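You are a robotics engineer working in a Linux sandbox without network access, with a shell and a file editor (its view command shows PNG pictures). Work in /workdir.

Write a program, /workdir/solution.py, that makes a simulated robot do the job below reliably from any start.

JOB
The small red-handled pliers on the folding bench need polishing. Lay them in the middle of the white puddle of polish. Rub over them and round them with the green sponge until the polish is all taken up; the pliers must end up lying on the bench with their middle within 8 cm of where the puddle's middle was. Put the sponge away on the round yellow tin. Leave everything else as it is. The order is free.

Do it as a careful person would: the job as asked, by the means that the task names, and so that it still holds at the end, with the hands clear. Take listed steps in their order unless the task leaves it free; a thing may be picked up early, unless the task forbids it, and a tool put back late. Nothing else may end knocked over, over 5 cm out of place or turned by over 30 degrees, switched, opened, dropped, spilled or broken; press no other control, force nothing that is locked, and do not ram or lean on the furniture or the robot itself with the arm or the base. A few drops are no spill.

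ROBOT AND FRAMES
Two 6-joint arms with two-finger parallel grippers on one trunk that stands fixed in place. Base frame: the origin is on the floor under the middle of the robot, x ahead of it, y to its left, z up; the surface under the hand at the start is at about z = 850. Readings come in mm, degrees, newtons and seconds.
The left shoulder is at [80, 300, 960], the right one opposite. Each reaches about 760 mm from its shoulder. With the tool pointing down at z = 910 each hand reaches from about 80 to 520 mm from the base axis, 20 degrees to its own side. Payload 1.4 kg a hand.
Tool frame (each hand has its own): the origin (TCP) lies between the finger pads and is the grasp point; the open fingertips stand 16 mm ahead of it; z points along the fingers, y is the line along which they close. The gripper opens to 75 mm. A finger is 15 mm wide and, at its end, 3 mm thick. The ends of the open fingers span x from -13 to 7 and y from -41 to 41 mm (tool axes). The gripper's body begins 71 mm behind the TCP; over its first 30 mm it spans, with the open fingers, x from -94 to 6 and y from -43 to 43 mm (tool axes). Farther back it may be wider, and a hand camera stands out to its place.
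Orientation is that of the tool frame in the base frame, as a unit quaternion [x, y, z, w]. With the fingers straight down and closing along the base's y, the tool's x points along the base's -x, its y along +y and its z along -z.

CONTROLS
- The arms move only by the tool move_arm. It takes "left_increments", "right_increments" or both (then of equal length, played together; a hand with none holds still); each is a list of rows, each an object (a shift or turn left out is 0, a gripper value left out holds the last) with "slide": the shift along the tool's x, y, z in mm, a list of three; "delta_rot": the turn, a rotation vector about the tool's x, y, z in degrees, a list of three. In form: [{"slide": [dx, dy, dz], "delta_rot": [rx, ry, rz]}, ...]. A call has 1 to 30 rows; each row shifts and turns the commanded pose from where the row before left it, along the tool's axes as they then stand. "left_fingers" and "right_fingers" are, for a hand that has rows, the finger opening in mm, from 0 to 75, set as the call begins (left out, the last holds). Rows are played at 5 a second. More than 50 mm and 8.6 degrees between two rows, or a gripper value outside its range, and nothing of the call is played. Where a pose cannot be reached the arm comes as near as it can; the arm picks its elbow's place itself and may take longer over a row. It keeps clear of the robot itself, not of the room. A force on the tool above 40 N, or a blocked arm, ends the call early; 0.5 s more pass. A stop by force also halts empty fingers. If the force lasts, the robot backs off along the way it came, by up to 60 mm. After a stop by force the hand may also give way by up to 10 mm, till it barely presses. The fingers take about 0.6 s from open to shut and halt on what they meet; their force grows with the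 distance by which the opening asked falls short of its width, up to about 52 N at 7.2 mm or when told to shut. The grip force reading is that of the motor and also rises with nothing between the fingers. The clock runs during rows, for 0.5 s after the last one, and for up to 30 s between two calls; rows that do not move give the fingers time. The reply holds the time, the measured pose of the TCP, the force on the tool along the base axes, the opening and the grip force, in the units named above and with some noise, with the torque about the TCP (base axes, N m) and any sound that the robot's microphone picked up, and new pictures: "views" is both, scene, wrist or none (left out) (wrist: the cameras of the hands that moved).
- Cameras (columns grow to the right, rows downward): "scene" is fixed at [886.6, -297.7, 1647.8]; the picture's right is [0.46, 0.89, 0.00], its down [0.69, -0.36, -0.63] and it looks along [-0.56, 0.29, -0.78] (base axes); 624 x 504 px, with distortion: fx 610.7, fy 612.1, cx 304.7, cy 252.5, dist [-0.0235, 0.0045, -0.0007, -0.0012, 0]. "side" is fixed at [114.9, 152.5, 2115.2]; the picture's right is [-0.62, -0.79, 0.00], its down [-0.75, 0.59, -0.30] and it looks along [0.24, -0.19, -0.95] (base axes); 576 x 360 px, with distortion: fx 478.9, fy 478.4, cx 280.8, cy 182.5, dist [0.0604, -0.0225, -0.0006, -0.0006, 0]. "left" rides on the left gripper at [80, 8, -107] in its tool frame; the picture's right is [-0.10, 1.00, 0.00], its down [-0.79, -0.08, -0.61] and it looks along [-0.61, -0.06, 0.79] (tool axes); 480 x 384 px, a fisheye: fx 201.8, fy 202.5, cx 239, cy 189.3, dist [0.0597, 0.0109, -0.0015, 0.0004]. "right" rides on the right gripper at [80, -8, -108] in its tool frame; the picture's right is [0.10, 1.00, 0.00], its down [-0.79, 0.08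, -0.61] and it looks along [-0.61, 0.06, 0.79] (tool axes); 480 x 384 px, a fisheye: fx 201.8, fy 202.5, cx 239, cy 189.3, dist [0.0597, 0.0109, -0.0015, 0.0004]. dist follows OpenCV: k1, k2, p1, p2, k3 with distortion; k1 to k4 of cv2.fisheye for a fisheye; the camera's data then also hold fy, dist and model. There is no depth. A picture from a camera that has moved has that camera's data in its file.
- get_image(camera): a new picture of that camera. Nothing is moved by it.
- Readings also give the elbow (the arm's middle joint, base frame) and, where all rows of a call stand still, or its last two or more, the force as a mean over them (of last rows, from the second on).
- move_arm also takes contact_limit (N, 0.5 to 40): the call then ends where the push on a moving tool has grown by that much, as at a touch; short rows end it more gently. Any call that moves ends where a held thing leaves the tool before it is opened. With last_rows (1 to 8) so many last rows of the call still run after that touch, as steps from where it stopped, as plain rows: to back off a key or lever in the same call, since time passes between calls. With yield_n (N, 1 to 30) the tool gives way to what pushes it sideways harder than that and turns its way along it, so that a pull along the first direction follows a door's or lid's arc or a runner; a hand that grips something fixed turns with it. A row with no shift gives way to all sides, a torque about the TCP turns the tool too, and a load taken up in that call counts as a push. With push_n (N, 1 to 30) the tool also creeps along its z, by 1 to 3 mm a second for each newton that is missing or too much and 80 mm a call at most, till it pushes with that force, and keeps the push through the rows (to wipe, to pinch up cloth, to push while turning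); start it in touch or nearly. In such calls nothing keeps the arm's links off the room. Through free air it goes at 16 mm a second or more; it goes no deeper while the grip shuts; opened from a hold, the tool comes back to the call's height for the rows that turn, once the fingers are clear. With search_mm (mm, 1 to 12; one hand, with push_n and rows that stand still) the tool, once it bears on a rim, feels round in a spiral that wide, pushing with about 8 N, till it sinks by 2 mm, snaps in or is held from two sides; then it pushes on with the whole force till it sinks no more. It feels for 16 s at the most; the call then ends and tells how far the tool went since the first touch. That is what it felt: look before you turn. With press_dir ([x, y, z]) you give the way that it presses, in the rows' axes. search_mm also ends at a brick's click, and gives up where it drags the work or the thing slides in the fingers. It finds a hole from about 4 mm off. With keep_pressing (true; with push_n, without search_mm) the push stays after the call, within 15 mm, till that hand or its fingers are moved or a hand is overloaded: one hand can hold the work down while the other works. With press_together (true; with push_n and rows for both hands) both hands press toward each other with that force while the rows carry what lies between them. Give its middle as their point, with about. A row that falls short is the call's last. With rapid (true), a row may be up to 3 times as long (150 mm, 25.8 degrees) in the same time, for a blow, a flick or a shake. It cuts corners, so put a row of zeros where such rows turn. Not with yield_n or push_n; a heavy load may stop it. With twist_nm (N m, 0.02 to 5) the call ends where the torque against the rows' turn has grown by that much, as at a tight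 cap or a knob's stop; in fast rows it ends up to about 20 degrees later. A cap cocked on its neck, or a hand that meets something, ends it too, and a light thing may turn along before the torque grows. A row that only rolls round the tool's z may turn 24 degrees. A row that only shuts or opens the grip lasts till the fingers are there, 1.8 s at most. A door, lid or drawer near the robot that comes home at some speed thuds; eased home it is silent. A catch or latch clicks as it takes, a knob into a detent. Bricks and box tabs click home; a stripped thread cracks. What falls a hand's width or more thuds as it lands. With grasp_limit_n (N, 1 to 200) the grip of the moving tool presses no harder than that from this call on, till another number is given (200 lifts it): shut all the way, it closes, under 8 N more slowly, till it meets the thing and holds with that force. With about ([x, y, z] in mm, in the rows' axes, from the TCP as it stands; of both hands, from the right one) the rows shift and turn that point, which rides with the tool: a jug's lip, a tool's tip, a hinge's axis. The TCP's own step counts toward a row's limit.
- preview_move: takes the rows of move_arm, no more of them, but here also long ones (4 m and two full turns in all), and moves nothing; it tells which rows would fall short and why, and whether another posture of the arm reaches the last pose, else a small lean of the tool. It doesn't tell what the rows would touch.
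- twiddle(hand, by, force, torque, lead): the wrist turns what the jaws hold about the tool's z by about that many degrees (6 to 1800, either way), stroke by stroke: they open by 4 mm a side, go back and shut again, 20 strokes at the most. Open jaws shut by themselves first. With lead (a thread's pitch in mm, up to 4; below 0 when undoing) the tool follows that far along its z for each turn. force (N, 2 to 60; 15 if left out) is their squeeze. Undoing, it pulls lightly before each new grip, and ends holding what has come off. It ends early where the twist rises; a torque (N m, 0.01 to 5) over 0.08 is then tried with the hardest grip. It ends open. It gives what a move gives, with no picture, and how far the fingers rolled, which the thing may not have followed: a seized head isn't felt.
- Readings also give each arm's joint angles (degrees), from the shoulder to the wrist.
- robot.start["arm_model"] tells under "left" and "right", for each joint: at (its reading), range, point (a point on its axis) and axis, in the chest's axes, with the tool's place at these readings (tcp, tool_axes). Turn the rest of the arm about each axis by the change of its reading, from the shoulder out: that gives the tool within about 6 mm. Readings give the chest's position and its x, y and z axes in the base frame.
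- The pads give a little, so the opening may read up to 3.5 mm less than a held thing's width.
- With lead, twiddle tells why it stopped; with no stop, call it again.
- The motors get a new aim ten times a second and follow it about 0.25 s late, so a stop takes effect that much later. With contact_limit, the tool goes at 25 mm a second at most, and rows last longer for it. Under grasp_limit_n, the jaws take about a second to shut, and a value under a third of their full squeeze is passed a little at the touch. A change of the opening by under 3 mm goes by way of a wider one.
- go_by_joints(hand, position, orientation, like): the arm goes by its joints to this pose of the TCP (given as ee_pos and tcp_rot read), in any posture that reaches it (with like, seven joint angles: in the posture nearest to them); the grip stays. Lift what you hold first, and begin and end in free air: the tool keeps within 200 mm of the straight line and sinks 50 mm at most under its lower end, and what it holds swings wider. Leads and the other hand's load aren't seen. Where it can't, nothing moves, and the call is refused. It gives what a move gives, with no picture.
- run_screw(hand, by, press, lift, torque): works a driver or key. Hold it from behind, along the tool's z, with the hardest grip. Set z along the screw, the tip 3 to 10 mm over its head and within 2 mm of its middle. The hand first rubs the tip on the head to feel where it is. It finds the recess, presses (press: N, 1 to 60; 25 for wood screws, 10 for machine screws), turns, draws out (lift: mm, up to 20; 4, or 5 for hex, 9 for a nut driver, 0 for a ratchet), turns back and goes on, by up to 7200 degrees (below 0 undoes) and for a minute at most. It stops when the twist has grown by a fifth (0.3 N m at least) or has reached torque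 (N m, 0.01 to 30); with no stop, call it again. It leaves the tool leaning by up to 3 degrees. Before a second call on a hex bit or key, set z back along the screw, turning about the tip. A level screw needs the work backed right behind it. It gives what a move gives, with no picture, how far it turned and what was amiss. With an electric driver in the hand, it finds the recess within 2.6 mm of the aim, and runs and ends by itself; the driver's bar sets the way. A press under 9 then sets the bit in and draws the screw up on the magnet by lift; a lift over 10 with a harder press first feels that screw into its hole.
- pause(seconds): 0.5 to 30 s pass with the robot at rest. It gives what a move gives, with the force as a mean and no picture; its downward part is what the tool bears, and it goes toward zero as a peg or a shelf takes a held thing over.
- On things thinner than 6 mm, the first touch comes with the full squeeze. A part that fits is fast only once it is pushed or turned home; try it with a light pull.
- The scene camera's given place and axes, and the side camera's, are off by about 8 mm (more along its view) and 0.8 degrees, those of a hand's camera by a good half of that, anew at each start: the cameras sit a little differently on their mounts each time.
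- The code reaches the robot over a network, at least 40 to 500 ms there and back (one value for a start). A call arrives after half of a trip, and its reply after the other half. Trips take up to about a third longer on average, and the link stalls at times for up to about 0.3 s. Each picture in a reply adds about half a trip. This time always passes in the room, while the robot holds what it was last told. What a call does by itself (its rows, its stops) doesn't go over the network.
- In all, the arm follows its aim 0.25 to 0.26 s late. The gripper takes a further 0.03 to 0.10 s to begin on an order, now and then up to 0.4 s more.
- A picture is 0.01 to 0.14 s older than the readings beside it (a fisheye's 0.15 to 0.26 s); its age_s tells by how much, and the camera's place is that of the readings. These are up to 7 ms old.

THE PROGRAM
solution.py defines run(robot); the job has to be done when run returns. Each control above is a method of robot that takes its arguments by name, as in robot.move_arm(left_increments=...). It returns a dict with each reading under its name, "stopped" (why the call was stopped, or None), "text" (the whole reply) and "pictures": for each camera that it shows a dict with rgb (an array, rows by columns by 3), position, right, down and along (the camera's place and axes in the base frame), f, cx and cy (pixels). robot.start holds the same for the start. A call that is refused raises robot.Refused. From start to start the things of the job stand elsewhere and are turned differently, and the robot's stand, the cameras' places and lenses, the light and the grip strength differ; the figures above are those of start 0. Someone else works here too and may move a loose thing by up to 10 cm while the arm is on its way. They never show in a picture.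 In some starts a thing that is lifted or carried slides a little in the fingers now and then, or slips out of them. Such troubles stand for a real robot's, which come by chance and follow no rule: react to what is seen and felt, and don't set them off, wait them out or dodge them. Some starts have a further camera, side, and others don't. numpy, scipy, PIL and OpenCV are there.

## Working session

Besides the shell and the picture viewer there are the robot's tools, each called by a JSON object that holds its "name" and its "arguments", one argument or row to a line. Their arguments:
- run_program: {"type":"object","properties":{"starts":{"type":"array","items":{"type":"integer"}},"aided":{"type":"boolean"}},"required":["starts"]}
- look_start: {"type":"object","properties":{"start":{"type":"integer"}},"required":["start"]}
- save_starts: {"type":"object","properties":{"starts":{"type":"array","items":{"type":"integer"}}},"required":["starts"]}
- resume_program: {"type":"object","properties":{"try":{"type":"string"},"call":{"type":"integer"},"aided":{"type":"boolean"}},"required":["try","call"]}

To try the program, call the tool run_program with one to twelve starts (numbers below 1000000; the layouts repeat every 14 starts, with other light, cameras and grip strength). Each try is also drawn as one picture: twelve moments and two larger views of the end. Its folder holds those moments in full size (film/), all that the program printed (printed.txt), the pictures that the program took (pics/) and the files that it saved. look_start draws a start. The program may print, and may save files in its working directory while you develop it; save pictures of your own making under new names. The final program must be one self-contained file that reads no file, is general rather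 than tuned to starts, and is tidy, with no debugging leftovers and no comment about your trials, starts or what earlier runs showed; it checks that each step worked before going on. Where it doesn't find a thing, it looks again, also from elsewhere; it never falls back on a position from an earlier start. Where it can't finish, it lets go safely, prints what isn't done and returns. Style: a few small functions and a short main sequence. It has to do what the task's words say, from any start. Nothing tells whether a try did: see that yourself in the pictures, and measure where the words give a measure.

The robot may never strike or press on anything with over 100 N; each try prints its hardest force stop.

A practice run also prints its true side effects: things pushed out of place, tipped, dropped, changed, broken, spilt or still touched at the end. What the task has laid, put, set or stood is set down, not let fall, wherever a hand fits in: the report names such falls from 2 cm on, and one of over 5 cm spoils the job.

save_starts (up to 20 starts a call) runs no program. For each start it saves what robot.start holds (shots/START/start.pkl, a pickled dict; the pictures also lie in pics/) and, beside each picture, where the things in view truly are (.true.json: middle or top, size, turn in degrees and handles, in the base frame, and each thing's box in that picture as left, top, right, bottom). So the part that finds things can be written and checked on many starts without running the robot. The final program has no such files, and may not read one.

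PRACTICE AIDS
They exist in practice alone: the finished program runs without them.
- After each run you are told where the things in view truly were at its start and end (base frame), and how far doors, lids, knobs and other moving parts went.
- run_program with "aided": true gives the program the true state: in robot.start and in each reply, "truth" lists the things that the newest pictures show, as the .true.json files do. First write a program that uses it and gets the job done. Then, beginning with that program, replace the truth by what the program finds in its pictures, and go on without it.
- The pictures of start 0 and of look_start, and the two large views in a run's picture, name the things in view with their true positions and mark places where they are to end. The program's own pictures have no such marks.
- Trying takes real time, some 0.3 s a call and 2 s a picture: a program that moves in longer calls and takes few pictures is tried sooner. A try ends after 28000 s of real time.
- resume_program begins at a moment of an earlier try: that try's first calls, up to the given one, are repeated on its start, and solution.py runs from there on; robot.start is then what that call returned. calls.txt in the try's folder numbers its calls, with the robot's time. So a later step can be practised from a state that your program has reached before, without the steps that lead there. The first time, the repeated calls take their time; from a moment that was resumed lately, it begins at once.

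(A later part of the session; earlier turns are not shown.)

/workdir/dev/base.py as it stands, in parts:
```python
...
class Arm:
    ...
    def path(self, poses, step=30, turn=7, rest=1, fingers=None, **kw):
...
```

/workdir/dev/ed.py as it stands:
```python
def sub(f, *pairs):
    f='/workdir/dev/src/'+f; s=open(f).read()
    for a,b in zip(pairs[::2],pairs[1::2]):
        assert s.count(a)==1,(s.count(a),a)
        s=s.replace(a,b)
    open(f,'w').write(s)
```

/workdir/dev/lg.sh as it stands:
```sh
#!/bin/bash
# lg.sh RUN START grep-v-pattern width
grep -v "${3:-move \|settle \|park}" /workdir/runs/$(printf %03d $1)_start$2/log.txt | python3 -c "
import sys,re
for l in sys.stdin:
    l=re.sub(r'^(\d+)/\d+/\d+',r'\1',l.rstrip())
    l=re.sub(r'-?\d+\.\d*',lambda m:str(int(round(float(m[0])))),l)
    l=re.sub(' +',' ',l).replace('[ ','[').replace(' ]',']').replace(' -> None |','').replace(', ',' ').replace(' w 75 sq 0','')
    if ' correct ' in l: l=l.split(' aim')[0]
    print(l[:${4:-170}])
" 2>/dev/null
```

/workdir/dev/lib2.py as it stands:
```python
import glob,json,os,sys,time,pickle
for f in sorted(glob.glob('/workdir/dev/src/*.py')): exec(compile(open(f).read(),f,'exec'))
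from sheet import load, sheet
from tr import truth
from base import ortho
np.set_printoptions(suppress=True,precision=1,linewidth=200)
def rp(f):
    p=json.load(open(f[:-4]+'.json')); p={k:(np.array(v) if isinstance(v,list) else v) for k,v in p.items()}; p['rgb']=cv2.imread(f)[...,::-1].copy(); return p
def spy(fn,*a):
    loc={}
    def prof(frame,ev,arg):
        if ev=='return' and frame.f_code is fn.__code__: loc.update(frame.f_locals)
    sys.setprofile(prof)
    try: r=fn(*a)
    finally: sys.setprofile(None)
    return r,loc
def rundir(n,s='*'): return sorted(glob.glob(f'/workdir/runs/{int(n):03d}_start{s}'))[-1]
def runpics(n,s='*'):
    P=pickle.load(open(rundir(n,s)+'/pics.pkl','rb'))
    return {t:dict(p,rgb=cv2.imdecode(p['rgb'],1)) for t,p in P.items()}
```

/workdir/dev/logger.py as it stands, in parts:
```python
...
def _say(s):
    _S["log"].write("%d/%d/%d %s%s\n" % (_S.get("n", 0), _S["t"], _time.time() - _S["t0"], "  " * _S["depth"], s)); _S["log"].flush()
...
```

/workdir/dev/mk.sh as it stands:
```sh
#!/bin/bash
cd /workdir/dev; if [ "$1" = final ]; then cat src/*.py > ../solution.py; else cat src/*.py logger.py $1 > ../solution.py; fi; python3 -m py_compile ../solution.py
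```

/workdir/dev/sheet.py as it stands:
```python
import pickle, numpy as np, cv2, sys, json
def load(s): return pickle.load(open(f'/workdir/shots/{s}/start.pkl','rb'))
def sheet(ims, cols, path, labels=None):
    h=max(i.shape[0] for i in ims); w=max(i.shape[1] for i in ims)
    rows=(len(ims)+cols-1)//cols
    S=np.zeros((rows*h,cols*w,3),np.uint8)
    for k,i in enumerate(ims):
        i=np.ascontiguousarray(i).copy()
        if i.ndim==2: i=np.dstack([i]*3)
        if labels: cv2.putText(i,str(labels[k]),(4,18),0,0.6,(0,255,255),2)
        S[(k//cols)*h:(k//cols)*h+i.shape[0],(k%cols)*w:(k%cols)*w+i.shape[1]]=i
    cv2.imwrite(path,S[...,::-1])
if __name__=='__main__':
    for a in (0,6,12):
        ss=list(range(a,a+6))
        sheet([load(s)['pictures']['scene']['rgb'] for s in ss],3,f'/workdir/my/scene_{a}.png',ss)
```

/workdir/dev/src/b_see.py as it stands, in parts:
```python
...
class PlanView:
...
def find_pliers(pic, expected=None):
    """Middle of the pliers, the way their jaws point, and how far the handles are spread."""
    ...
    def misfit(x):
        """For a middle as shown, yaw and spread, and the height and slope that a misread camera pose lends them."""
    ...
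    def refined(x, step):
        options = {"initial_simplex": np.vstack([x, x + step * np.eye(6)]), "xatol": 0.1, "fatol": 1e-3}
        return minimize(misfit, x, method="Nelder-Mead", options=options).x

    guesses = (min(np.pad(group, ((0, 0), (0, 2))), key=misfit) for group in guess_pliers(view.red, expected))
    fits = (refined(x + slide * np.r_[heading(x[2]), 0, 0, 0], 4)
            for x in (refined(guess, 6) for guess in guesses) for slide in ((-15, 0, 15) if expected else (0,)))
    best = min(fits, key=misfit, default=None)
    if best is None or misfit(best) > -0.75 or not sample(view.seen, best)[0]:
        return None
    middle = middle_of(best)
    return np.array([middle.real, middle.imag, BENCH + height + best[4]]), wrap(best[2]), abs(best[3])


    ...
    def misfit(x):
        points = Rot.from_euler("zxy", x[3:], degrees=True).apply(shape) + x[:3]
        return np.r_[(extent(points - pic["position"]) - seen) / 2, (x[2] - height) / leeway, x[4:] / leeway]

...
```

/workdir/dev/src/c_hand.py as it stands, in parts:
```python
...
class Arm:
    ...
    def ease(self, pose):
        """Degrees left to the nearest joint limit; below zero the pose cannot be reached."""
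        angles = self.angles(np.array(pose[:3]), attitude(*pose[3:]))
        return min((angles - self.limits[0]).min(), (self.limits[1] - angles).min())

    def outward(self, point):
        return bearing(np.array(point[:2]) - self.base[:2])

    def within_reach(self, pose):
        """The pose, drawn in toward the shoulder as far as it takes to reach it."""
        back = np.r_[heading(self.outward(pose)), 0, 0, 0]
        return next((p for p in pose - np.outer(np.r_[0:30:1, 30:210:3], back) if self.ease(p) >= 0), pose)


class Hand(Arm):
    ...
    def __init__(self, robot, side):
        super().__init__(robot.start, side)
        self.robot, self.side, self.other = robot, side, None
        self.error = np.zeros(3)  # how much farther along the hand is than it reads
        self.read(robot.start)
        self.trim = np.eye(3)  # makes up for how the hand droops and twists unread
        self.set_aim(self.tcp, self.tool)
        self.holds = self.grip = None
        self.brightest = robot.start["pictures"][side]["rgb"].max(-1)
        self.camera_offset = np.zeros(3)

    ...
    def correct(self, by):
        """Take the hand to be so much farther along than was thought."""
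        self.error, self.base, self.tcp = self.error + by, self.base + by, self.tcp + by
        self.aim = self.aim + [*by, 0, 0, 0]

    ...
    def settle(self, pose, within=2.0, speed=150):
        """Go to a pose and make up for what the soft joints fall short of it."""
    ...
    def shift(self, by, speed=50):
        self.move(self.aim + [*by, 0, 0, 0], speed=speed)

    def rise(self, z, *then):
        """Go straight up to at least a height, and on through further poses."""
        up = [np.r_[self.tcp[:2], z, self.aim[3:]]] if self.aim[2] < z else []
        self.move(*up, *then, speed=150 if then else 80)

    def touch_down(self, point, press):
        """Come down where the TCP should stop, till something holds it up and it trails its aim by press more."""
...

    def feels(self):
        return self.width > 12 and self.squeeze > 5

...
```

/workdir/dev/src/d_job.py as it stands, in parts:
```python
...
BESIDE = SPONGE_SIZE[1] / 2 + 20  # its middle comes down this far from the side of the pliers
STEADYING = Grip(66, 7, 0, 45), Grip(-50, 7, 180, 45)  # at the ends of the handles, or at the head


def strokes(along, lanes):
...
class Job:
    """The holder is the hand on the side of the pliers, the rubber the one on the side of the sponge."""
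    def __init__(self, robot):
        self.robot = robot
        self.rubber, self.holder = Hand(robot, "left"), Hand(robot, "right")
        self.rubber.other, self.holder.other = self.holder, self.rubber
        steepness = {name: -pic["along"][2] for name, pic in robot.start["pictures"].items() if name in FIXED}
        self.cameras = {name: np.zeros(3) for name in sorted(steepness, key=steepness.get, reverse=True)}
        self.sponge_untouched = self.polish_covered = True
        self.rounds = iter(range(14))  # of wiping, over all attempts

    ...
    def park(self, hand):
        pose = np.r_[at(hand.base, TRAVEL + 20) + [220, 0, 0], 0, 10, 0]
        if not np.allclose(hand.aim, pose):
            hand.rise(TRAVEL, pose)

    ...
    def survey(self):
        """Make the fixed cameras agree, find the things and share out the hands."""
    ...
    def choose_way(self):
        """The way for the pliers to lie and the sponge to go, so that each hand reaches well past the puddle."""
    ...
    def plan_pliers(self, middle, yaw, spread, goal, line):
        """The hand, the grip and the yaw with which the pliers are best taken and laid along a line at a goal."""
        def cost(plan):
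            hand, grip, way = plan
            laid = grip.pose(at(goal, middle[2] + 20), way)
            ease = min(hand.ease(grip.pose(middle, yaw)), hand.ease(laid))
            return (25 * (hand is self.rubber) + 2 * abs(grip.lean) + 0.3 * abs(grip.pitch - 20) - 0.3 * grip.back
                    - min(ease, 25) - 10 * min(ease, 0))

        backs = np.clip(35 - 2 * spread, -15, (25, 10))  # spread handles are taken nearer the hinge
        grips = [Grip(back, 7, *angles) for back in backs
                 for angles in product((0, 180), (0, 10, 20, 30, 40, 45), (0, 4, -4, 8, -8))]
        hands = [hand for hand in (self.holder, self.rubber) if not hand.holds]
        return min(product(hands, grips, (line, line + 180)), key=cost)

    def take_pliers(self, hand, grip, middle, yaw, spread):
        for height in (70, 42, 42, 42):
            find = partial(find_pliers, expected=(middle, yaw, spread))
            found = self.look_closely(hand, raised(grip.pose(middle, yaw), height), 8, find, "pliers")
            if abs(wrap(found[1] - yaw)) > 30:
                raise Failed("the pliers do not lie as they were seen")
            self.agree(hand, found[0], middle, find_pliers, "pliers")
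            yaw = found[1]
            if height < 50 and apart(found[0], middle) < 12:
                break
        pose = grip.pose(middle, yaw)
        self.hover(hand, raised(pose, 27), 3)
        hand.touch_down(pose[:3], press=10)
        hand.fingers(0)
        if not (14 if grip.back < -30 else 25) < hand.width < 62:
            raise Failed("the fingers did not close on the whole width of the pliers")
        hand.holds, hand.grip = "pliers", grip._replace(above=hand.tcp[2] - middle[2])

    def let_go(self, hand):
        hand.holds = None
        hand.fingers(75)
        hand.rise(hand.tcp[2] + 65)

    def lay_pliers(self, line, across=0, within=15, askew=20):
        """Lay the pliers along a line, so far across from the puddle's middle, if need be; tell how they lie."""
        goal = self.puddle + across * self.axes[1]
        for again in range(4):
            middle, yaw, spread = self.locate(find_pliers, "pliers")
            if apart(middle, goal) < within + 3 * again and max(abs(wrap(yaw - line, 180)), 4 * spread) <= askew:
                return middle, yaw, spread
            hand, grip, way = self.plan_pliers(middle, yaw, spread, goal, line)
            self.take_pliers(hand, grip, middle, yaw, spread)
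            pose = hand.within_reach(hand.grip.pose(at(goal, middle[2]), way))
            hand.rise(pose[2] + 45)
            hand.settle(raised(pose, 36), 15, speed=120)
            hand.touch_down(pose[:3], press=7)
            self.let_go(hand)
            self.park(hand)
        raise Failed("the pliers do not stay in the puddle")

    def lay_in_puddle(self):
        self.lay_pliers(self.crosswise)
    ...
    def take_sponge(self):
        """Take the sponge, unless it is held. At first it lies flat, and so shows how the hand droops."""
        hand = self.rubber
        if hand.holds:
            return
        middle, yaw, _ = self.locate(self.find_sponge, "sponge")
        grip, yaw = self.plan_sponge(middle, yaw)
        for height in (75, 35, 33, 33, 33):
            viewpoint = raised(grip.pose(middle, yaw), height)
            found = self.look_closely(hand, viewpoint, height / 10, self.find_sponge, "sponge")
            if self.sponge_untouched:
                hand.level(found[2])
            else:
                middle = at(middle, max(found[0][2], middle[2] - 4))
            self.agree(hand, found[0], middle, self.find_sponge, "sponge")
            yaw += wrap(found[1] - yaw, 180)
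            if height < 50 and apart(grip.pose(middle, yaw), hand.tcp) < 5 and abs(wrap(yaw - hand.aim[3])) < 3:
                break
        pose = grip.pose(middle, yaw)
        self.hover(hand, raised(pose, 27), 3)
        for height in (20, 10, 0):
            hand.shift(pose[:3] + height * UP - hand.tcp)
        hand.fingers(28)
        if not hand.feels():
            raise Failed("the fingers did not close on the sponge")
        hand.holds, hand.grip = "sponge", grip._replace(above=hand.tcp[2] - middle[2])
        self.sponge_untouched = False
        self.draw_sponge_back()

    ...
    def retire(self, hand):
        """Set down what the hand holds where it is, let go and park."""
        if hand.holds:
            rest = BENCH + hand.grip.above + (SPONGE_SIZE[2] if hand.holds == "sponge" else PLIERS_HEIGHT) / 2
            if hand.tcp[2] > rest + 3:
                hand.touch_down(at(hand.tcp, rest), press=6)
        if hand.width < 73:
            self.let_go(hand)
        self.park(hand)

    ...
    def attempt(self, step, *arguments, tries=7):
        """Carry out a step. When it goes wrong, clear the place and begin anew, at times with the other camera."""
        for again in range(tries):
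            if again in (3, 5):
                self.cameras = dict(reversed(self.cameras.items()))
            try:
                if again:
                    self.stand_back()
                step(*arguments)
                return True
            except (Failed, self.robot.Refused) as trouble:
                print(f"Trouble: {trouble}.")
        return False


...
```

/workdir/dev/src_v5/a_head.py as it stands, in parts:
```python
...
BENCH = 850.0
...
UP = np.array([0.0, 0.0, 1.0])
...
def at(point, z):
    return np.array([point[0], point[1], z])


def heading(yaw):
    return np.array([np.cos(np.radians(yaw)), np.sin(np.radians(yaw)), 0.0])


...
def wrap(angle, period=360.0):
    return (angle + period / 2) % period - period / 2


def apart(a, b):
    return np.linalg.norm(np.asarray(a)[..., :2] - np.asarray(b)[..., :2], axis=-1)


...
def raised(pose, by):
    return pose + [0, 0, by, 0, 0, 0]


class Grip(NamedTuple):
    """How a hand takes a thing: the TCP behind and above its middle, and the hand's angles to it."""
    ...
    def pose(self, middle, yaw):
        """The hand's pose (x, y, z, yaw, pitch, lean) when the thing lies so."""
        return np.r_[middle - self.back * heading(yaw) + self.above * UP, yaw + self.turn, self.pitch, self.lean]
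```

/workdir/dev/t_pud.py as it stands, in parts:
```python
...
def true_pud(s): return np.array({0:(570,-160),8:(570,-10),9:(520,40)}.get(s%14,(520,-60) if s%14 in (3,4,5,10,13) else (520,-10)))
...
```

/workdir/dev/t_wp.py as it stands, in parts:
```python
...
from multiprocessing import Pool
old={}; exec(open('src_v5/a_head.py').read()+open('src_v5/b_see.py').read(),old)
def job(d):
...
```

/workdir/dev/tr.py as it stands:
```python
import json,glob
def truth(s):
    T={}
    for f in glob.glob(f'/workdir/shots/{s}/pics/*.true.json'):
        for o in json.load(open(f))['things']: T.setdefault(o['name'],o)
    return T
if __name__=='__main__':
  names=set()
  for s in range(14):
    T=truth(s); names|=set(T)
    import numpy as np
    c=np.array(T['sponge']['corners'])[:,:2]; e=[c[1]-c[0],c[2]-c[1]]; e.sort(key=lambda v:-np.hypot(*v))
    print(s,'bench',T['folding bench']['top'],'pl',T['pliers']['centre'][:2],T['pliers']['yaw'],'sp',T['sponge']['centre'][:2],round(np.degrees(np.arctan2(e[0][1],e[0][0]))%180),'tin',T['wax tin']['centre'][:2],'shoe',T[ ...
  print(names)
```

View /workdir/my/a.png

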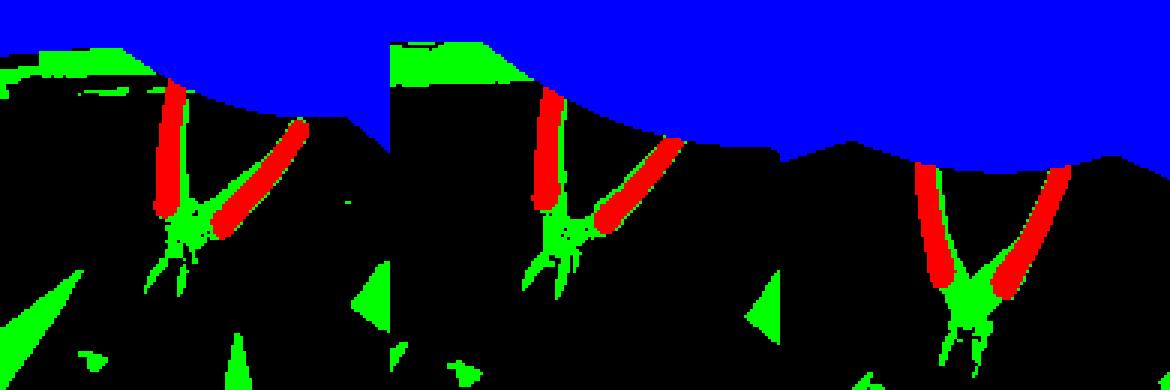

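```bash
cd /workdir/dev; cat > /tmp/e.py <<'EOF'
from ed import sub
sub("b_see.py", "misfit(best) > -0.75 or", "misfit(best) > (-0.71 if expected else -0.75) or")
sub("c_hand.py", '''        self.error = np.zeros(3)  # how much farther along the hand is than it reads
''', '''        self.error = self.proven = np.zeros(3)  # how much farther along the hand is than it reads; at its last grip
''', '''    def feels(self):
''', '''    def hold(self, thing, grip, middle):
        self.holds, self.grip, self.proven = thing, grip._replace(above=self.tcp[2] - middle[2]), self.error

    def feels(self):
''')
sub("d_job.py", '''        hand.holds, hand.grip = "pliers", grip._replace(above=hand.tcp[2] - middle[2])
''', '''        hand.hold("pliers", grip, middle)
''', '''        hand.holds, hand.grip = "sponge", grip._replace(above=hand.tcp[2] - middle[2])
''', '''        hand.hold("sponge", grip, middle)
''', '''        """Set down what the hand holds where it is, let go and park."""
''', '''        """Set down what the hand holds where it is, let go, park, and forget corrections that led to no grip."""
''', '''            self.let_go(hand)
        self.park(hand)

    def stand_back''', '''            self.let_go(hand)
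        self.park(hand)
        hand.correct(hand.proven - hand.error)

    def stand_back''', '''                if again:
                    self.stand_back()
                step(*arguments)
                return True
            except (Failed, self.robot.Refused) as trouble:
''', '''                if self.troubled:
                    self.stand_back()
                step(*arguments)
                self.troubled = False
                return True
            except (Failed, self.robot.Refused) as trouble:
                self.troubled = True
''', '''        self.sponge_untouched = self.polish_covered = True
''', '''        self.sponge_untouched, self.polish_covered, self.troubled = True, True, False
''')
EOF
PYTHONPATH=. python3 /tmp/e.py
cat > v.py <<'EOF'
from lib2 import *
import re
# observed moves
for d in sorted(glob.glob('/workdir/runs/0[12]*_start*')+glob.glob('/workdir/runs/030*')):
    if not os.path.exists(d+'/log.txt') or '21_start106' in d: continue
    last=None; flag=False
    for l in open(d+'/log.txt'):
        if '!!' in l and ('not find the pliers' in l or 'moved the pliers' in l or 'as they were' in l): flag=True
        m=re.search(r'find_pliers <(\w+(?:side|scene))> -> (\(.*)',l)
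        if m:
            v=np.array([float(x) for x in re.findall(r'-?\d+\.\d*',m[2])])
            if flag and last is not None and len(v)==5 and apart(v,last)>15: print(d[-12:],m[1],last[[0,1,3]],(v-last)[[0,1,3,4]],round(apart(v,last)))
            last=v; flag=False
for s,a,b in [(112,'053','066'),(114,'010','023'),(120,'057','069'),(122,'010','021'),(123,'010','022')]:
    last,v=[np.r_[find_pliers(rp(f'/workdir/runs/031_start{s}/pics/{k}_side.png'))] for k in (a,b)]
    print(s,last[[0,1,3]],(v-last)[[0,1,3,4]],round(apart(v,last)))
EOF
python3 v.py; cat t_reach2.py | head -40
```

```text
021_start100 18_scene [ 506.6 -178.1   39. ] [-57.6 -29.8 -45.3   1.6] 65
021_start101 18_scene [ 442.  -172.9  -17.9] [ -8.4 -64.2  12.   26.8] 65
021_start102 21_scene [ 485.7 -189.1  -18.5] [ 38.  -45.3  58.9  27.1] 59
021_start110 18_scene [404.5 -88.8 -79.7] [-11.3 -63.3  54.5  26.3] 64
021_start111 18_scene [ 510.3 -231.7   34.2] [42.8 44.2 46.3  1.6] 62
29_start1099 20_scene [411.8 -61.    4. ] [42.  89.8 38.2 -0.1] 99
/030_start31 18_side [ 427.7 -170.5  -18.1] [ 24.2 -34.   38.1  26.6] 42
112 [ 584.4 -152.4   34.6] [-50.   72.   36.2   0.1] 88
114 [ 519.3 -183.    39.3] [ 61.3 -23.9  22.5  26.9] 66
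120 [593.5 -19.9  53. ] [50.6 26.1  9.7 15.7] 57
122 [ 413.7 -225.1 -165.3] [ 30.5  51.5 335.7  26.7] 60
123 [ 571.5 -225.8   90.6] [-75.2  40.   32.    0.1] 85
from lib2 import *
st=load(0)
L,R=Arm(st,'left'),Arm(st,'right')
for n in (0,1,4,6,8,9,11,12):
    st=load(n); L,R=Arm(st,'left'),Arm(st,'right')
    P=at({0:(570,-160),8:(570,-10),9:(520,40)}.get(n,(520,-60) if n in (3,4,5,10,13) else (520,-10)),BENCH)
    print(n,'L base',L.base,'R base',R.base,'out %.0f %.0f'%(L.outward(P),R.outward(P)))
    for way in np.linspace(L.outward(P),R.outward(P),7)[:5]:
        ax=np.array([heading(way),heading(way+90)])
        def el(q,g): return int(L.ease(g.pose(P+np.array(q)@ax+16*UP,way)))
        def er(q): return int(max(R.ease(Grip(25,7,0,p).pose(P+np.array(q)@ax+20*UP,way)) for p in (0,10,20,30,40,45)))
        print('   way %4.0f'%way,*[[el(q,Grip(b,8,0,p)) for q in ((0,80),(0,0),(30,-20),(0,-60),(25,-60),(0,-85))] for b,p in ((6,35),(6,42),(20,49))],'holder',[er((0,a)) for a in (-75,0,45)])
```

```bash
cd /workdir/dev; cat > t_mv.py <<'EOF'
from lib2 import *
from t_pud import true_pud
from multiprocessing import Pool
class Rb: pass
def mk(s):
    rb=Rb(); rb.start=load(s); J=Job(rb); J.puddle=at(true_pud(s),BENCH); J.choose_way(); return J
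def job(s):
    J=mk(s); T=truth(s)['pliers']; rs=np.random.RandomState(s); out=[]
    for case,(m,y) in enumerate([(np.array(T['centre'],float),T['yaw']),(J.puddle+8*UP,J.crosswise),(J.puddle+8*UP,J.way)]):
        E=[]
        for i in range(40):
            mm=m+rs.uniform(40,100)*heading(rs.uniform(0,360)); yy=y+rs.uniform(-60,60)+(180*(i%4>1) if case else 0); sp=27*(i%2)
            e=[]
            for holds in (None,'sponge'):
                J.rubber.holds=holds
                h,g,w=J.plan_pliers(mm,yy,sp,J.puddle,J.crosswise); e.append(h.ease(g.pose(mm,yy)))
                if holds is None: e.append(h.ease(g.pose(J.puddle+28*UP,w)))
            E.append(e)
        out.append((np.array(E)<0).mean(0)*100)
    return s,out
if __name__=='__main__':
    with Pool(2) as p: R=p.map(job,range(14))
    for s,o in R: print(s,*o)
    print(np.mean([o for s,o in R],0))
EOF
time python3 t_mv.py
```

```text
0 [0. 0. 0.] [2.5 0.  2.5] [10.  0. 10.]
1 [0. 0. 0.] [5. 0. 5.] [ 2.5 10.  12.5]
2 [0. 0. 0.] [0. 0. 0.] [ 2.5 12.5 12.5]
3 [0. 0. 0.] [0. 0. 0.] [15.  0. 15.]
4 [0. 0. 0.] [0. 0. 0.] [7.5 2.5 7.5]
5 [0. 0. 0.] [0. 0. 0.] [ 7.5  7.5 15. ]
6 [0. 0. 0.] [0. 0. 0.] [ 5. 15. 15.]
7 [0. 0. 0.] [7.5 5.  7.5] [ 5.  15.  17.5]
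8 [0. 0. 0.] [15.  0. 15.] [27.5 17.5 35. ]
9 [10.  0. 10.] [ 7.5  7.5 17.5] [ 0.  0. 10.]
10 [0. 0. 0.] [0. 0. 0.] [15.  0. 15.]
11 [12.5  0.  12.5] [2.5 0.  2.5] [ 0.  17.5 17.5]
12 [0. 0. 0.] [5.  5.  7.5] [ 7.5 12.5 20. ]
13 [0. 0. 0.] [2.5 0.  2.5] [17.5  2.5 17.5]
[[ 1.6  0.   1.6]
 [ 3.4  1.2  4.3]
 [ 8.8  8.  15.7]]
real	2m34.044s
user	4m32.933s
sys	0m0.139s
```

```bash
cd /workdir/dev; cat > /tmp/e.py <<'EOF'
from ed import sub
sub("d_job.py", '''# at the ends of the handles, or at the head
''', '''# at the ends of the handles, or at the head
ASKEW = [Grip(-53, 7, end + skew, 45) for end, skew in product((0, 180), (-45, -25, 25, 45))]  # for want of reach
''', '''            ease = min(hand.ease(grip.pose(middle, yaw)), hand.ease(laid))
            return (25 * (hand is self.rubber) + 2 * abs(grip.lean) + 0.3 * abs(grip.pitch - 20) - 0.3 * grip.back
                    - min(ease, 25) - 10 * min(ease, 0))
''', '''            ease = min(hand.ease(grip.pose(middle, yaw)), 25 if grip in ASKEW else hand.ease(laid))
            return (25 * (hand is self.rubber) + 2 * abs(grip.lean) + 0.3 * abs(grip.pitch - 20) - 0.3 * grip.back
                    + (grip in ASKEW) * (50 + 0.5 * abs(wrap(grip.turn, 180))) - min(ease, 25) - 10 * min(ease, 0))
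''', '''product(hands, grips, (line, line + 180))''', '''product(hands, grips + ASKEW, (line, line + 180))''',
'''            pose = hand.within_reach(hand.grip.pose(at(goal, middle[2]), way))
            hand.rise(pose[2] + 45)
            hand.settle(raised(pose, 36), 15, speed=120)
            hand.touch_down(pose[:3], press=7)
''', '''            if grip in ASKEW:  # so held, they are only drawn nearer
                hand.shift(-60 * heading(hand.outward(middle)))
            else:
                pose = hand.within_reach(hand.grip.pose(at(goal, middle[2]), way))
                hand.rise(pose[2] + 45)
                hand.settle(raised(pose, 36), 15, speed=120)
                hand.touch_down(pose[:3], press=7)
''')
EOF
PYTHONPATH=. python3 /tmp/e.py
sed -i 's/if holds is None: e.append(h.ease(g.pose(J.puddle+28\*UP,w)))/e.append(-1 if g in ASKEW else 1)/' t_mv.py; time python3 t_mv.py
```

```text
0 [0. 0. 0. 0.] [0.  2.5 0.  2.5] [2.5 7.5 2.5 7.5]
1 [0. 0. 0. 0.] [0. 5. 0. 5.] [ 0.  12.5  0.  12.5]
2 [0. 0. 0. 0.] [0. 0. 0. 0.] [ 0.  12.5  0.  12.5]
3 [0. 0. 0. 0.] [0. 0. 0. 0.] [ 2.5 12.5  2.5 12.5]
4 [0. 0. 0. 0.] [0. 0. 0. 0.] [0.  7.5 0.  7.5]
5 [0. 0. 0. 0.] [0. 0. 0. 0.] [ 0. 15.  0. 15.]
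6 [0. 0. 0. 0.] [0. 0. 0. 0.] [ 0. 15.  0. 15.]
7 [0. 0. 0. 0.] [0.  7.5 0.  7.5] [ 2.5 12.5  5.  12.5]
8 [0. 0. 0. 0.] [ 2.5 12.5  5.  12.5] [ 5.  35.   7.5 35. ]
9 [ 0. 10.  0. 10.] [ 0.  10.   7.5 10. ] [0.  0.  5.  7.5]
10 [0. 0. 0. 0.] [0. 0. 0. 0.] [ 0. 15.  0. 15.]
11 [ 0.  12.5  0.  12.5] [0.  2.5 0.  2.5] [ 0.  17.5  7.5 15. ]
12 [0. 0. 0. 0.] [0.  7.5 2.5 7.5] [ 5.  17.5  7.5 17.5]
13 [0. 0. 0. 0.] [0.  2.5 0.  2.5] [ 5.  12.5  5.  12.5]
[[ 0.   1.6  0.   1.6]
 [ 0.2  3.6  1.1  3.6]
 [ 1.6 13.8  3.  14.1]]
real	2m28.654s
user	4m24.289s
sys	0m0.156s
```

```bash
cd /workdir/dev; cat > /tmp/e.py <<'EOF'
from ed import sub
sub("d_job.py", '''product(hands, grips + ASKEW, (line, line + 180))''', '''product(hands, grips, (line, line + 180))''',
'''        hands = [hand for hand in (self.holder, self.rubber) if not hand.holds]
''','''        if all(self.holder.ease(grip.pose(middle, yaw)) < 0 for grip in grips):
            grips += ASKEW
        hands = [hand for hand in (self.holder, self.rubber) if not hand.holds]
''')
EOF
PYTHONPATH=. python3 /tmp/e.py
cat > v.py <<'EOF'
from t_mv import *
for s,m,y in [(8,(600,10),-45),(9,(540,80),-35),(1,(590,20),-30),(0,(630,-60),-42),(2,(520,50),-55)]:
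    J=mk(s); m=at(m,858)
    h,g,w=J.plan_pliers(at((470,0),858),J.way,0,m,y); print(s,J.way,h.side,g,h.ease(g.pose(m,w)))
    J.rubber.holds='sponge'
    for yy in (y,y+180):
        h,g,w=J.plan_pliers(m,yy,0,J.puddle,J.crosswise); print('   ',g,h.ease(g.pose(m,yy)))
EOF
python3 v.py
```

```text
8 -5.635541179003454 left Grip(back=np.int64(25), above=7, turn=0, pitch=40, lean=0) 31.405475384965882
    Grip(back=-53, above=7, turn=45, pitch=45, lean=0.0) 6.107018335806789
    Grip(back=-53, above=7, turn=225, pitch=45, lean=0.0) 18.62618585445692
9 8.720142411405675 left Grip(back=np.int64(25), above=7, turn=0, pitch=20, lean=0) 32.61503324251874
    Grip(back=-53, above=7, turn=45, pitch=45, lean=0.0) 15.402621966771818
    Grip(back=-53, above=7, turn=225, pitch=45, lean=0.0) 27.125029493705107
1 -6.090940551664993 left Grip(back=np.int64(25), above=7, turn=0, pitch=40, lean=0) 40.953410600122474
    Grip(back=-53, above=7, turn=45, pitch=45, lean=0.0) 8.915105231839721
    Grip(back=-53, above=7, turn=205, pitch=45, lean=0.0) 22.33963907959847
0 -42.049828098961385 left Grip(back=np.int64(25), above=7, turn=0, pitch=45, lean=0) 6.654107219680785
    Grip(back=-53, above=7, turn=45, pitch=45, lean=0.0) 10.239514222030436
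    Grip(back=-53, above=7, turn=205, pitch=45, lean=0.0) 15.831485123352309
2 -6.089965734612672 left Grip(back=np.int64(25), above=7, turn=0, pitch=20, lean=0) 31.548502739725926
    Grip(back=-53, above=7, turn=45, pitch=45, lean=0.0) 30.388638136239855
    Grip(back=-53, above=7, turn=-45, pitch=45, lean=0.0) 32.30555009490726
```

```bash
cd /workdir/dev; cat > x_askew.py <<'EOF'

def _run(robot):
    job = Job(robot); job.survey(); p = job.puddle
    job.puddle = p + [-10, -20, 0]; job.attempt(job.lay_pliers, job.way, 0, 30)
    job.puddle = p + [45, 30, 0]; job.attempt(job.lay_pliers, -42, 0, 30)
    job.puddle = p; _say("TEST")
    for step in (job.take_sponge, job.lay_in_puddle): job.attempt(step)
EOF
./mk.sh x_askew.py
```

```text
(no output)
```

{"name": "run_program", "arguments": {
  "starts": [1,8,9,2,7],
  "aided": true
}}

```text
start 1: the program ran to its end; ended at 382 s after 204 calls; force stops 0; side effects: wax sponge is still touched; picture: runs/033_start1/film.png
truly, at the start (base frame, mm): pliers middle [404.0, -184.0, 858.0], turned -166.0 degrees; folding bench top [688.0, -250.0, 850.0], turned -90.0 degrees; sponge middle [474.0, 156.0, 866.0]; wax tin middle [594.0, 300.0, 859.0], turned 160.0 degrees; shoe middle [508.0, 431.0, 887.0], turned -90.0 degrees; shoe middle [508.0, 549.0, 887.0], turned -90.0 degrees; shoe dryer dial middle [738.0, 305.0, 914.0], turned to 0.0 degrees (shut 0.0, open 90.0); ironing pad middle [578.0, -650.0, 854.0], turned -90.0 degrees; tea towel middle [578.0, -653.0, 859.0], its own corners [[429.0, -456.0, 859.0], [429.0, -818.0, 862.0], [709.0, -837.0, 860.0], [708.0, -476.0, 865.0]], 100% lying open
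truly, at the end (base frame, mm): pliers middle [582.0, 18.0, 858.0], turned 142.0 degrees; folding bench top [688.0, -250.0, 850.0], turned -90.0 degrees; sponge middle [439.0, 254.0, 907.0]; wax tin middle [594.0, 300.0, 859.0], turned 160.0 degrees; shoe middle [508.0, 431.0, 887.0], turned -90.0 degrees; shoe dryer dial middle [738.0, 305.0, 914.0], turned to 0.0 degrees (shut 0.0, open 90.0); shoe middle [508.0, 549.0, 887.0], turned -90.0 degrees; rolled socks middle [850.0, -150.0, 880.0], turned 0.0 degrees
truly, parts that move: shoe dryer dial turns from 0 (shut) to 90 (open) degrees: 0 at the start, 0 to 0 on the way, 0 at the end
Trouble: the right hand does not find the pliers.
Trouble: the fingers did not close on the whole width of the pliers.
Trouble: the fingers did not close on the whole width of the pliers.
Trouble: the fingers did not close on the whole width of the pliers.
Trouble: the fingers did not close on the whole width of the pliers.
Trouble: the fingers did not close on the whole width of the pliers.
Trouble: the fingers did not close on the whole width of the pliers.
Trouble: the fingers did not close on the whole width of the pliers.

start 8: the program ran to its end; ended at 526 s after 214 calls; force stops 0; side effects: pliers is still touched; wax sponge is still touched; picture: runs/033_start8/film.png
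truly, at the start (base frame, mm): pliers middle [494.0, -184.0, 858.0], turned 92.0 degrees; folding bench top [738.0, -250.0, 850.0], turned -90.0 degrees; sponge middle [436.0, 196.0, 866.0]; wax tin middle [570.0, 276.0, 859.0], turned 26.0 degrees; shoe middle [558.0, 431.0, 887.0], turned -90.0 degrees; shoe middle [558.0, 549.0, 887.0], turned -90.0 degrees; shoe dryer dial middle [788.0, 305.0, 914.0], turned to 0.0 degrees (shut 0.0, open 90.0); ironing pad middle [628.0, -650.0, 854.0], turned -90.0 degrees; tea towel middle [628.0, -653.0, 859.0], its own corners [[479.0, -456.0, 859.0], [479.0, -818.0, 862.0], [759.0, -837.0, 860.0], [758.0, -476.0, 865.0]], 100% lying open
truly, at the end (base frame, mm): pliers middle [631.0, -15.0, 858.0], turned -28.0 degrees; folding bench top [738.0, -250.0, 850.0], turned -90.0 degrees; sponge middle [499.0, 260.0, 915.0]; wax tin middle [570.0, 276.0, 859.0], turned 26.0 degrees; shoe middle [558.0, 431.0, 887.0], turned -90.0 degrees; shoe middle [558.0, 549.0, 887.0], turned -90.0 degrees; shoe dryer dial middle [788.0, 305.0, 914.0], turned to 0.0 degrees (shut 0.0, open 90.0); rolled socks middle [900.0, -150.0, 880.0], turned 0.0 degrees
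truly, parts that move: shoe dryer dial turns from 0 (shut) to 90 (open) degrees: 0 at the start, 0 to 0 on the way, 0 at the end
Trouble: the pliers slipped out of the right hand.
Trouble: the fingers did not close on the whole width of the pliers.
Trouble: the fingers did not close on the whole width of the pliers.
Trouble: the fingers did not close on the whole width of the pliers.
Trouble: the fingers did not close on the whole width of the pliers.
Trouble: the fingers did not close on the whole width of the pliers.
Trouble: the fingers did not close on the whole width of the pliers.
Trouble: the fingers did not close on the whole width of the pliers.

start 9: the program ran to its end; ended at 252 s after 131 calls; force stops 0; side effects: wax sponge is still touched; picture: runs/033_start9/film.png
truly, at the start (base frame, mm): pliers middle [548.0, -188.0, 858.0], turned -116.0 degrees; folding bench top [688.0, -200.0, 850.0], turned -90.0 degrees; sponge middle [507.0, 209.0, 866.0]; wax tin middle [561.0, 339.0, 859.0], turned 59.0 degrees; shoe middle [508.0, 481.0, 887.0], turned -90.0 degrees; shoe middle [508.0, 599.0, 887.0], turned -90.0 degrees; shoe dryer dial middle [738.0, 355.0, 914.0], turned to 0.0 degrees (shut 0.0, open 90.0); ironing pad middle [578.0, -600.0, 854.0], turned -90.0 degrees; tea towel middle [578.0, -603.0, 859.0], its own corners [[429.0, -406.0, 859.0], [429.0, -768.0, 862.0], [709.0, -787.0, 860.0], [708.0, -426.0, 865.0]], 100% lying open
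truly, at the end (base frame, mm): pliers middle [521.0, 55.0, 858.0], turned -128.0 degrees; folding bench top [688.0, -200.0, 850.0], turned -90.0 degrees; sponge middle [443.0, 312.0, 921.0]; wax tin middle [561.0, 339.0, 859.0], turned 59.0 degrees; shoe middle [508.0, 481.0, 887.0], turned -90.0 degrees; shoe middle [508.0, 599.0, 887.0], turned -90.0 degrees; shoe dryer dial middle [738.0, 355.0, 914.0], turned to 0.0 degrees (shut 0.0, open 90.0); ironing pad middle [578.0, -600.0, 854.0], turned -90.0 degrees; tea towel middle [578.0, -603.0, 859.0], its own corners [[429.0, -406.0, 859.0], [429.0, -768.0, 862.0], [709.0, -787.0, 860.0], [708.0, -426.0, 865.0]], 100% lying open
truly, parts that move: shoe dryer dial turns from 0 (shut) to 90 (open) degrees: 0 at the start, 0 to 0 on the way, 0 at the end
Trouble: the pliers slipped out of the right hand.

start 2: the program ran to its end; ended at 276 s after 174 calls; force stops 0; side effects: wax sponge is still touched; picture: runs/033_start2/film.png
truly, at the start (base frame, mm): pliers middle [525.0, -188.0, 858.0], turned 39.0 degrees; folding bench top [688.0, -250.0, 850.0], turned -90.0 degrees; sponge middle [381.0, 97.0, 866.0]; wax tin middle [613.0, 244.0, 859.0], turned -37.0 degrees; shoe middle [508.0, 431.0, 887.0], turned -90.0 degrees; shoe middle [508.0, 549.0, 887.0], turned -90.0 degrees; shoe dryer dial middle [738.0, 305.0, 914.0], turned to 0.0 degrees (shut 0.0, open 90.0); ironing pad middle [578.0, -650.0, 854.0], turned -90.0 degrees; tea towel middle [578.0, -653.0, 859.0], its own corners [[429.0, -456.0, 859.0], [429.0, -818.0, 862.0], [709.0, -837.0, 860.0], [708.0, -476.0, 865.0]], 100% lying open
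truly, at the end (base frame, mm): pliers middle [536.0, -12.0, 858.0], turned 43.0 degrees; folding bench top [688.0, -250.0, 850.0], turned -90.0 degrees; sponge middle [448.0, 257.0, 918.0]; wax tin middle [613.0, 244.0, 859.0], turned -37.0 degrees; shoe middle [508.0, 431.0, 887.0], turned -90.0 degrees; shoe dryer dial middle [738.0, 305.0, 914.0], turned to 0.0 degrees (shut 0.0, open 90.0); shoe middle [508.0, 549.0, 887.0], turned -90.0 degrees
truly, parts that move: shoe dryer dial turns from 0 (shut) to 90 (open) degrees: 0 at the start, 0 to 0 on the way, 0 at the end
Trouble: the pliers slipped out of the right hand.
Trouble: the pliers slipped out of the right hand.
Trouble: the pliers slipped out of the right hand.
Trouble: the pliers slipped out of the right hand.

start 7: the program ran to its end; ended at 293 s after 147 calls; force stops 0; side effects: wax sponge is still touched; picture: runs/033_start7/film.png
truly, at the start (base frame, mm): pliers middle [433.0, -94.0, 858.0], turned 2.0 degrees; folding bench top [688.0, -250.0, 850.0], turned -90.0 degrees; sponge middle [483.0, 139.0, 866.0]; wax tin middle [684.0, 131.0, 859.0], turned 46.0 degrees; shoe middle [508.0, 431.0, 887.0], turned -90.0 degrees; shoe middle [508.0, 549.0, 887.0], turned -90.0 degrees; shoe dryer dial middle [738.0, 305.0, 914.0], turned to 0.0 degrees (shut 0.0, open 90.0); ironing pad middle [578.0, -650.0, 854.0], turned -90.0 degrees; tea towel middle [578.0, -653.0, 859.0], its own corners [[429.0, -456.0, 859.0], [429.0, -818.0, 862.0], [709.0, -837.0, 860.0], [708.0, -476.0, 865.0]], 100% lying open
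truly, at the end (base frame, mm): pliers middle [528.0, -11.0, 858.0], turned 47.0 degrees; folding bench top [688.0, -250.0, 850.0], turned -90.0 degrees; sponge middle [446.0, 263.0, 922.0]; wax tin middle [684.0, 131.0, 859.0], turned 46.0 degrees; shoe middle [508.0, 431.0, 887.0], turned -90.0 degrees; shoe middle [508.0, 549.0, 887.0], turned -90.0 degrees; shoe dryer dial middle [738.0, 305.0, 914.0], turned to 0.0 degrees (shut 0.0, open 90.0)
truly, parts that move: shoe dryer dial turns from 0 (shut) to 90 (open) degrees: 0 at the start, 0 to 0 on the way, 0 at the end
Trouble: the fingers did not close on the whole width of the pliers.
Trouble: the pliers slipped out of the right hand.
Trouble: the pliers slipped out of the right hand.
```

```bash
cd /workdir/dev; for s in 1 8 2; do echo == $s; ./lg.sh 33 $s "park\|settle \|move \|look\|correct\|retire\|stand_back\|sponge\|let_go\|lay_\|side>" 130 | sed -n '/TEST/,$p' | head -32; done
```

```text
== 1
57 TEST
70 fingers left 28 aim [486 170 870 -104 45 0] lag [0 -3 5] w 30 sq 12 F [-1 1 2]
72 plan_pliers [578 24 858] 139 1 [532 -4 850] 47 -> (right,(-53,7,225,45,0),47)
72 take_pliers right (-53,7,225,45,0) [578 24 858] 139 1
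75 find_pliers <75_right> -> ([569 26 869],141,0)
77 find_pliers <77_right> -> ([556 21 866],147,0)
79 find_pliers <79_right> -> ([561 20 867],151,0)
81 find_pliers <81_right> -> ([572 27 859],148,0)
86 touch_down right [532 52 865] aim [531 52 823 13 45 0] lag [2 1 17] w 74 sq 0 F [1 1 6]
88 fingers right 0 aim [531 52 823 13 45 0] lag [4 5 16] w 0 sq 10 F [-2 -1 3]
88 !! take_pliers: the fingers did not close on the whole width of the pliers
90 fingers right 75 aim [531 52 823 13 45 0] lag [8 -18 18] w 74 sq 0 F [-2 -4 7]
93 plan_pliers [577 24 858] 140 0 [532 -4 850] 47 -> (right,(-53,7,225,45,0),47)
93 take_pliers right (-53,7,225,45,0) [577 24 858] 140 0
96 find_pliers <96_right> -> ([569 26 869],141,0)
98 find_pliers <98_right> -> ([556 21 866],148,0)
100 find_pliers <100_right> -> ([571 26 859],146,0)
103 touch_down right [533 54 865] aim [532 54 852 11 45 0] lag [2 2 10] F [0 0 2]
105 fingers right 0 aim [532 54 852 11 45 0] lag [1 1 7] w 0 sq 0 F [-1 -2 0]
105 !! take_pliers: the fingers did not close on the whole width of the pliers
107 fingers right 75 aim [532 54 852 11 45 0] lag [1 1 7] F [-2 -2 2]
110 plan_pliers [578 24 858] 139 1 [532 -4 850] 47 -> (right,(-53,7,225,45,0),47)
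110 take_pliers right (-53,7,225,45,0) [578 24 858] 139 1
113 find_pliers <113_right> -> ([573 25 866],140,0)
115 find_pliers <115_right> -> ([556 20 866],147,0)
117 find_pliers <117_right> -> ([561 20 867],151,0)
119 find_pliers <119_right> -> ([566 20 865],154,0)
123 touch_down right [530 47 865] aim [530 48 852 19 45 0] lag [1 0 10] F [-1 -1 2]
125 fingers right 0 aim [530 48 852 19 45 0] lag [1 0 6] w 0 sq 19 F [-3 -3 0]
125 !! take_pliers: the fingers did not close on the whole width of the pliers
127 fingers right 75 aim [530 48 852 19 45 0] lag [1 0 6] F [-2 -3 1]
130 find_pliers <130_scene> -> ([577 25 858],139,0)
== 8
66 TEST
77 fingers left 28 aim [431 205 870 -42 49 0] lag [4 -1 6] w 29 sq 13 F [0 0 2]
79 plan_pliers [626 14 858] -40 0 [576 -10 850] 49 -> (right,(-53,7,45,45,0),49)
79 take_pliers right (-53,7,45,45,0) [626 14 858] -40 0
82 find_pliers <82_right> -> ([638 24 864],-44,0)
84 find_pliers <84_right> -> ([623 13 857],-44,0)
88 TRUE pliers [617 6 858] [-37 2]
88 touch_down right [664 -24 865] aim [633 -36 846 0 45 0] lag [1 -1 24] w 74 sq 0 F [-2 -1 4]
90 TRUE pliers [613 -14 858] [-20 0]
90 fingers right 0 aim [633 -36 846 0 45 0] lag [7 5 21] w 11 sq 39 F [-4 -2 1]
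90 !! take_pliers: the fingers did not close on the whole width of the pliers
92 TRUE pliers [617 -12 858] [1 1]
92 fingers right 75 aim [633 -36 846 0 45 0] lag [6 -4 18] F [-6 -3 1]
93 TRUE pliers [617 -11 858] [1 1]
96 plan_pliers [623 6 858] -12 25 [576 -10 850] 49 -> (right,(-15,7,0,45,8),49)
96 take_pliers right (-15,7,0,45,8) [623 6 858] -12 25
99 find_pliers <99_right> -> ([631 16 866],-16,24)
101 find_pliers <101_right> -> ([618 5 857],-16,24)
107 TRUE pliers [617 -12 858] [1 1]
107 touch_down right [637 2 865] aim [615 -8 852 -16 45 8] lag [0 0 19] F [-13 -10 0]
108 TRUE pliers [616 -12 858] [1 1]
109 TRUE pliers [620 -2 858] [-21 1]
109 fingers right 0 aim [615 -8 852 -16 45 8] lag [1 -2 9] w 16 sq 35 F [-1 0 0]
109 !! take_pliers: the fingers did not close on the whole width of the pliers
111 TRUE pliers [630 7 858] [-12 1]
111 fingers right 75 aim [615 -8 852 -16 45 8] lag [2 2 10] F [-7 -5 -1]
115 plan_pliers [640 19 858] -17 12 [576 -10 850] 49 -> (right,(11,7,0,45,8),49)
115 take_pliers right (11,7,0,45,8) [640 19 858] -17 12
118 find_pliers <118_right> -> ([642 28 869],-20,11)
120 find_pliers <120_right> -> ([634 21 858],-20,10)
126 touch_down right [629 23 865] aim [600 6 840 -20 45 8] lag [2 0 16] F [5 6 4]
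128 TRUE pliers [633 8 858] [-21 1]
== 2
50 TEST
62 !! text (call 62): stopped in row 4 (left hand): the held thing left the tool; the commanded pose is now the measured one
63 fingers left 28 aim [381 100 876 -31 46 0] lag [0 0 0] w 30 sq 12 F [0 0 0]
65 plan_pliers [566 20 858] -40 0 [520 -7 850] 46 -> (right,(-53,7,45,45,0),46)
65 take_pliers right (-53,7,45,45,0) [566 20 858] -40 0
68 find_pliers <68_right> -> ([556 21 866],-35,0)
70 find_pliers <70_right> -> ([556 16 863],-32,0)
76 touch_down right [611 -8 865] aim [605 -9 846 13 45 0] lag [10 4 12] F [5 3 4]
78 TRUE pliers [562 -26 858] [11 2]
78 fingers right 0 aim [605 -9 846 13 45 0] lag [9 7 12] w 23 sq 34 F [5 3 2]
79 TRUE pliers [514 -56 858] [11 2]
80 TRUE pliers [513 -56 858] [11 1]
80 fingers right 75 aim [555 -41 846 13 45 0] lag [6 21 13] F [3 5 0]
83 plan_pliers [512 -45 858] 11 0 [520 -7 850] 46 -> (right,(25,7,0,20,0),46)
83 take_pliers right (25,7,0,20,0) [512 -45 858] 11 0
86 find_pliers <86_right> -> ([527 -36 850],14,0)
88 find_pliers <88_right> -> ([512 -46 856],14,0)
92 touch_down right [487 -51 865] aim [489 -52 852 14 20 0] lag [1 1 11] F [0 0 3]
94 TRUE pliers [513 -59 858] [11 1]
94 fingers right 0 aim [489 -52 852 14 20 0] lag [1 -1 11] w 52 sq 36 F [-3 -2 2]
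95 !! text (call 95): stopped in row 5 (right hand): the held thing left the tool; the commanded pose is now the measured one
95 TRUE pliers [505 -61 858] [6 1]
95 !! move: the pliers slipped out of the right hand
97 fingers right 75 aim [487 -51 908 14 20 0] lag [0 -1 0] F [-2 0 -1]
100 plan_pliers [505 -50 858] 5 0 [520 -7 850] 46 -> (right,(25,7,0,30,0),46)
100 take_pliers right (25,7,0,30,0) [505 -50 858] 5 0
103 find_pliers <103_right> -> ([504 -49 859],8,0)
105 find_pliers <105_right> -> ([504 -50 858],8,0)
109 touch_down right [480 -53 865] aim [476 -51 848 8 30 0] lag [5 -2 15] F [3 2 7]
111 TRUE pliers [505 -62 858] [6 1]
111 fingers right 0 aim [476 -51 848 8 30 0] lag [5 -2 15] w 52 sq 35 F [-1 0 5]
112 !! text (call 112): stopped in row 5 (right hand): the held thing left the tool; the commanded pose is now the measured one
```

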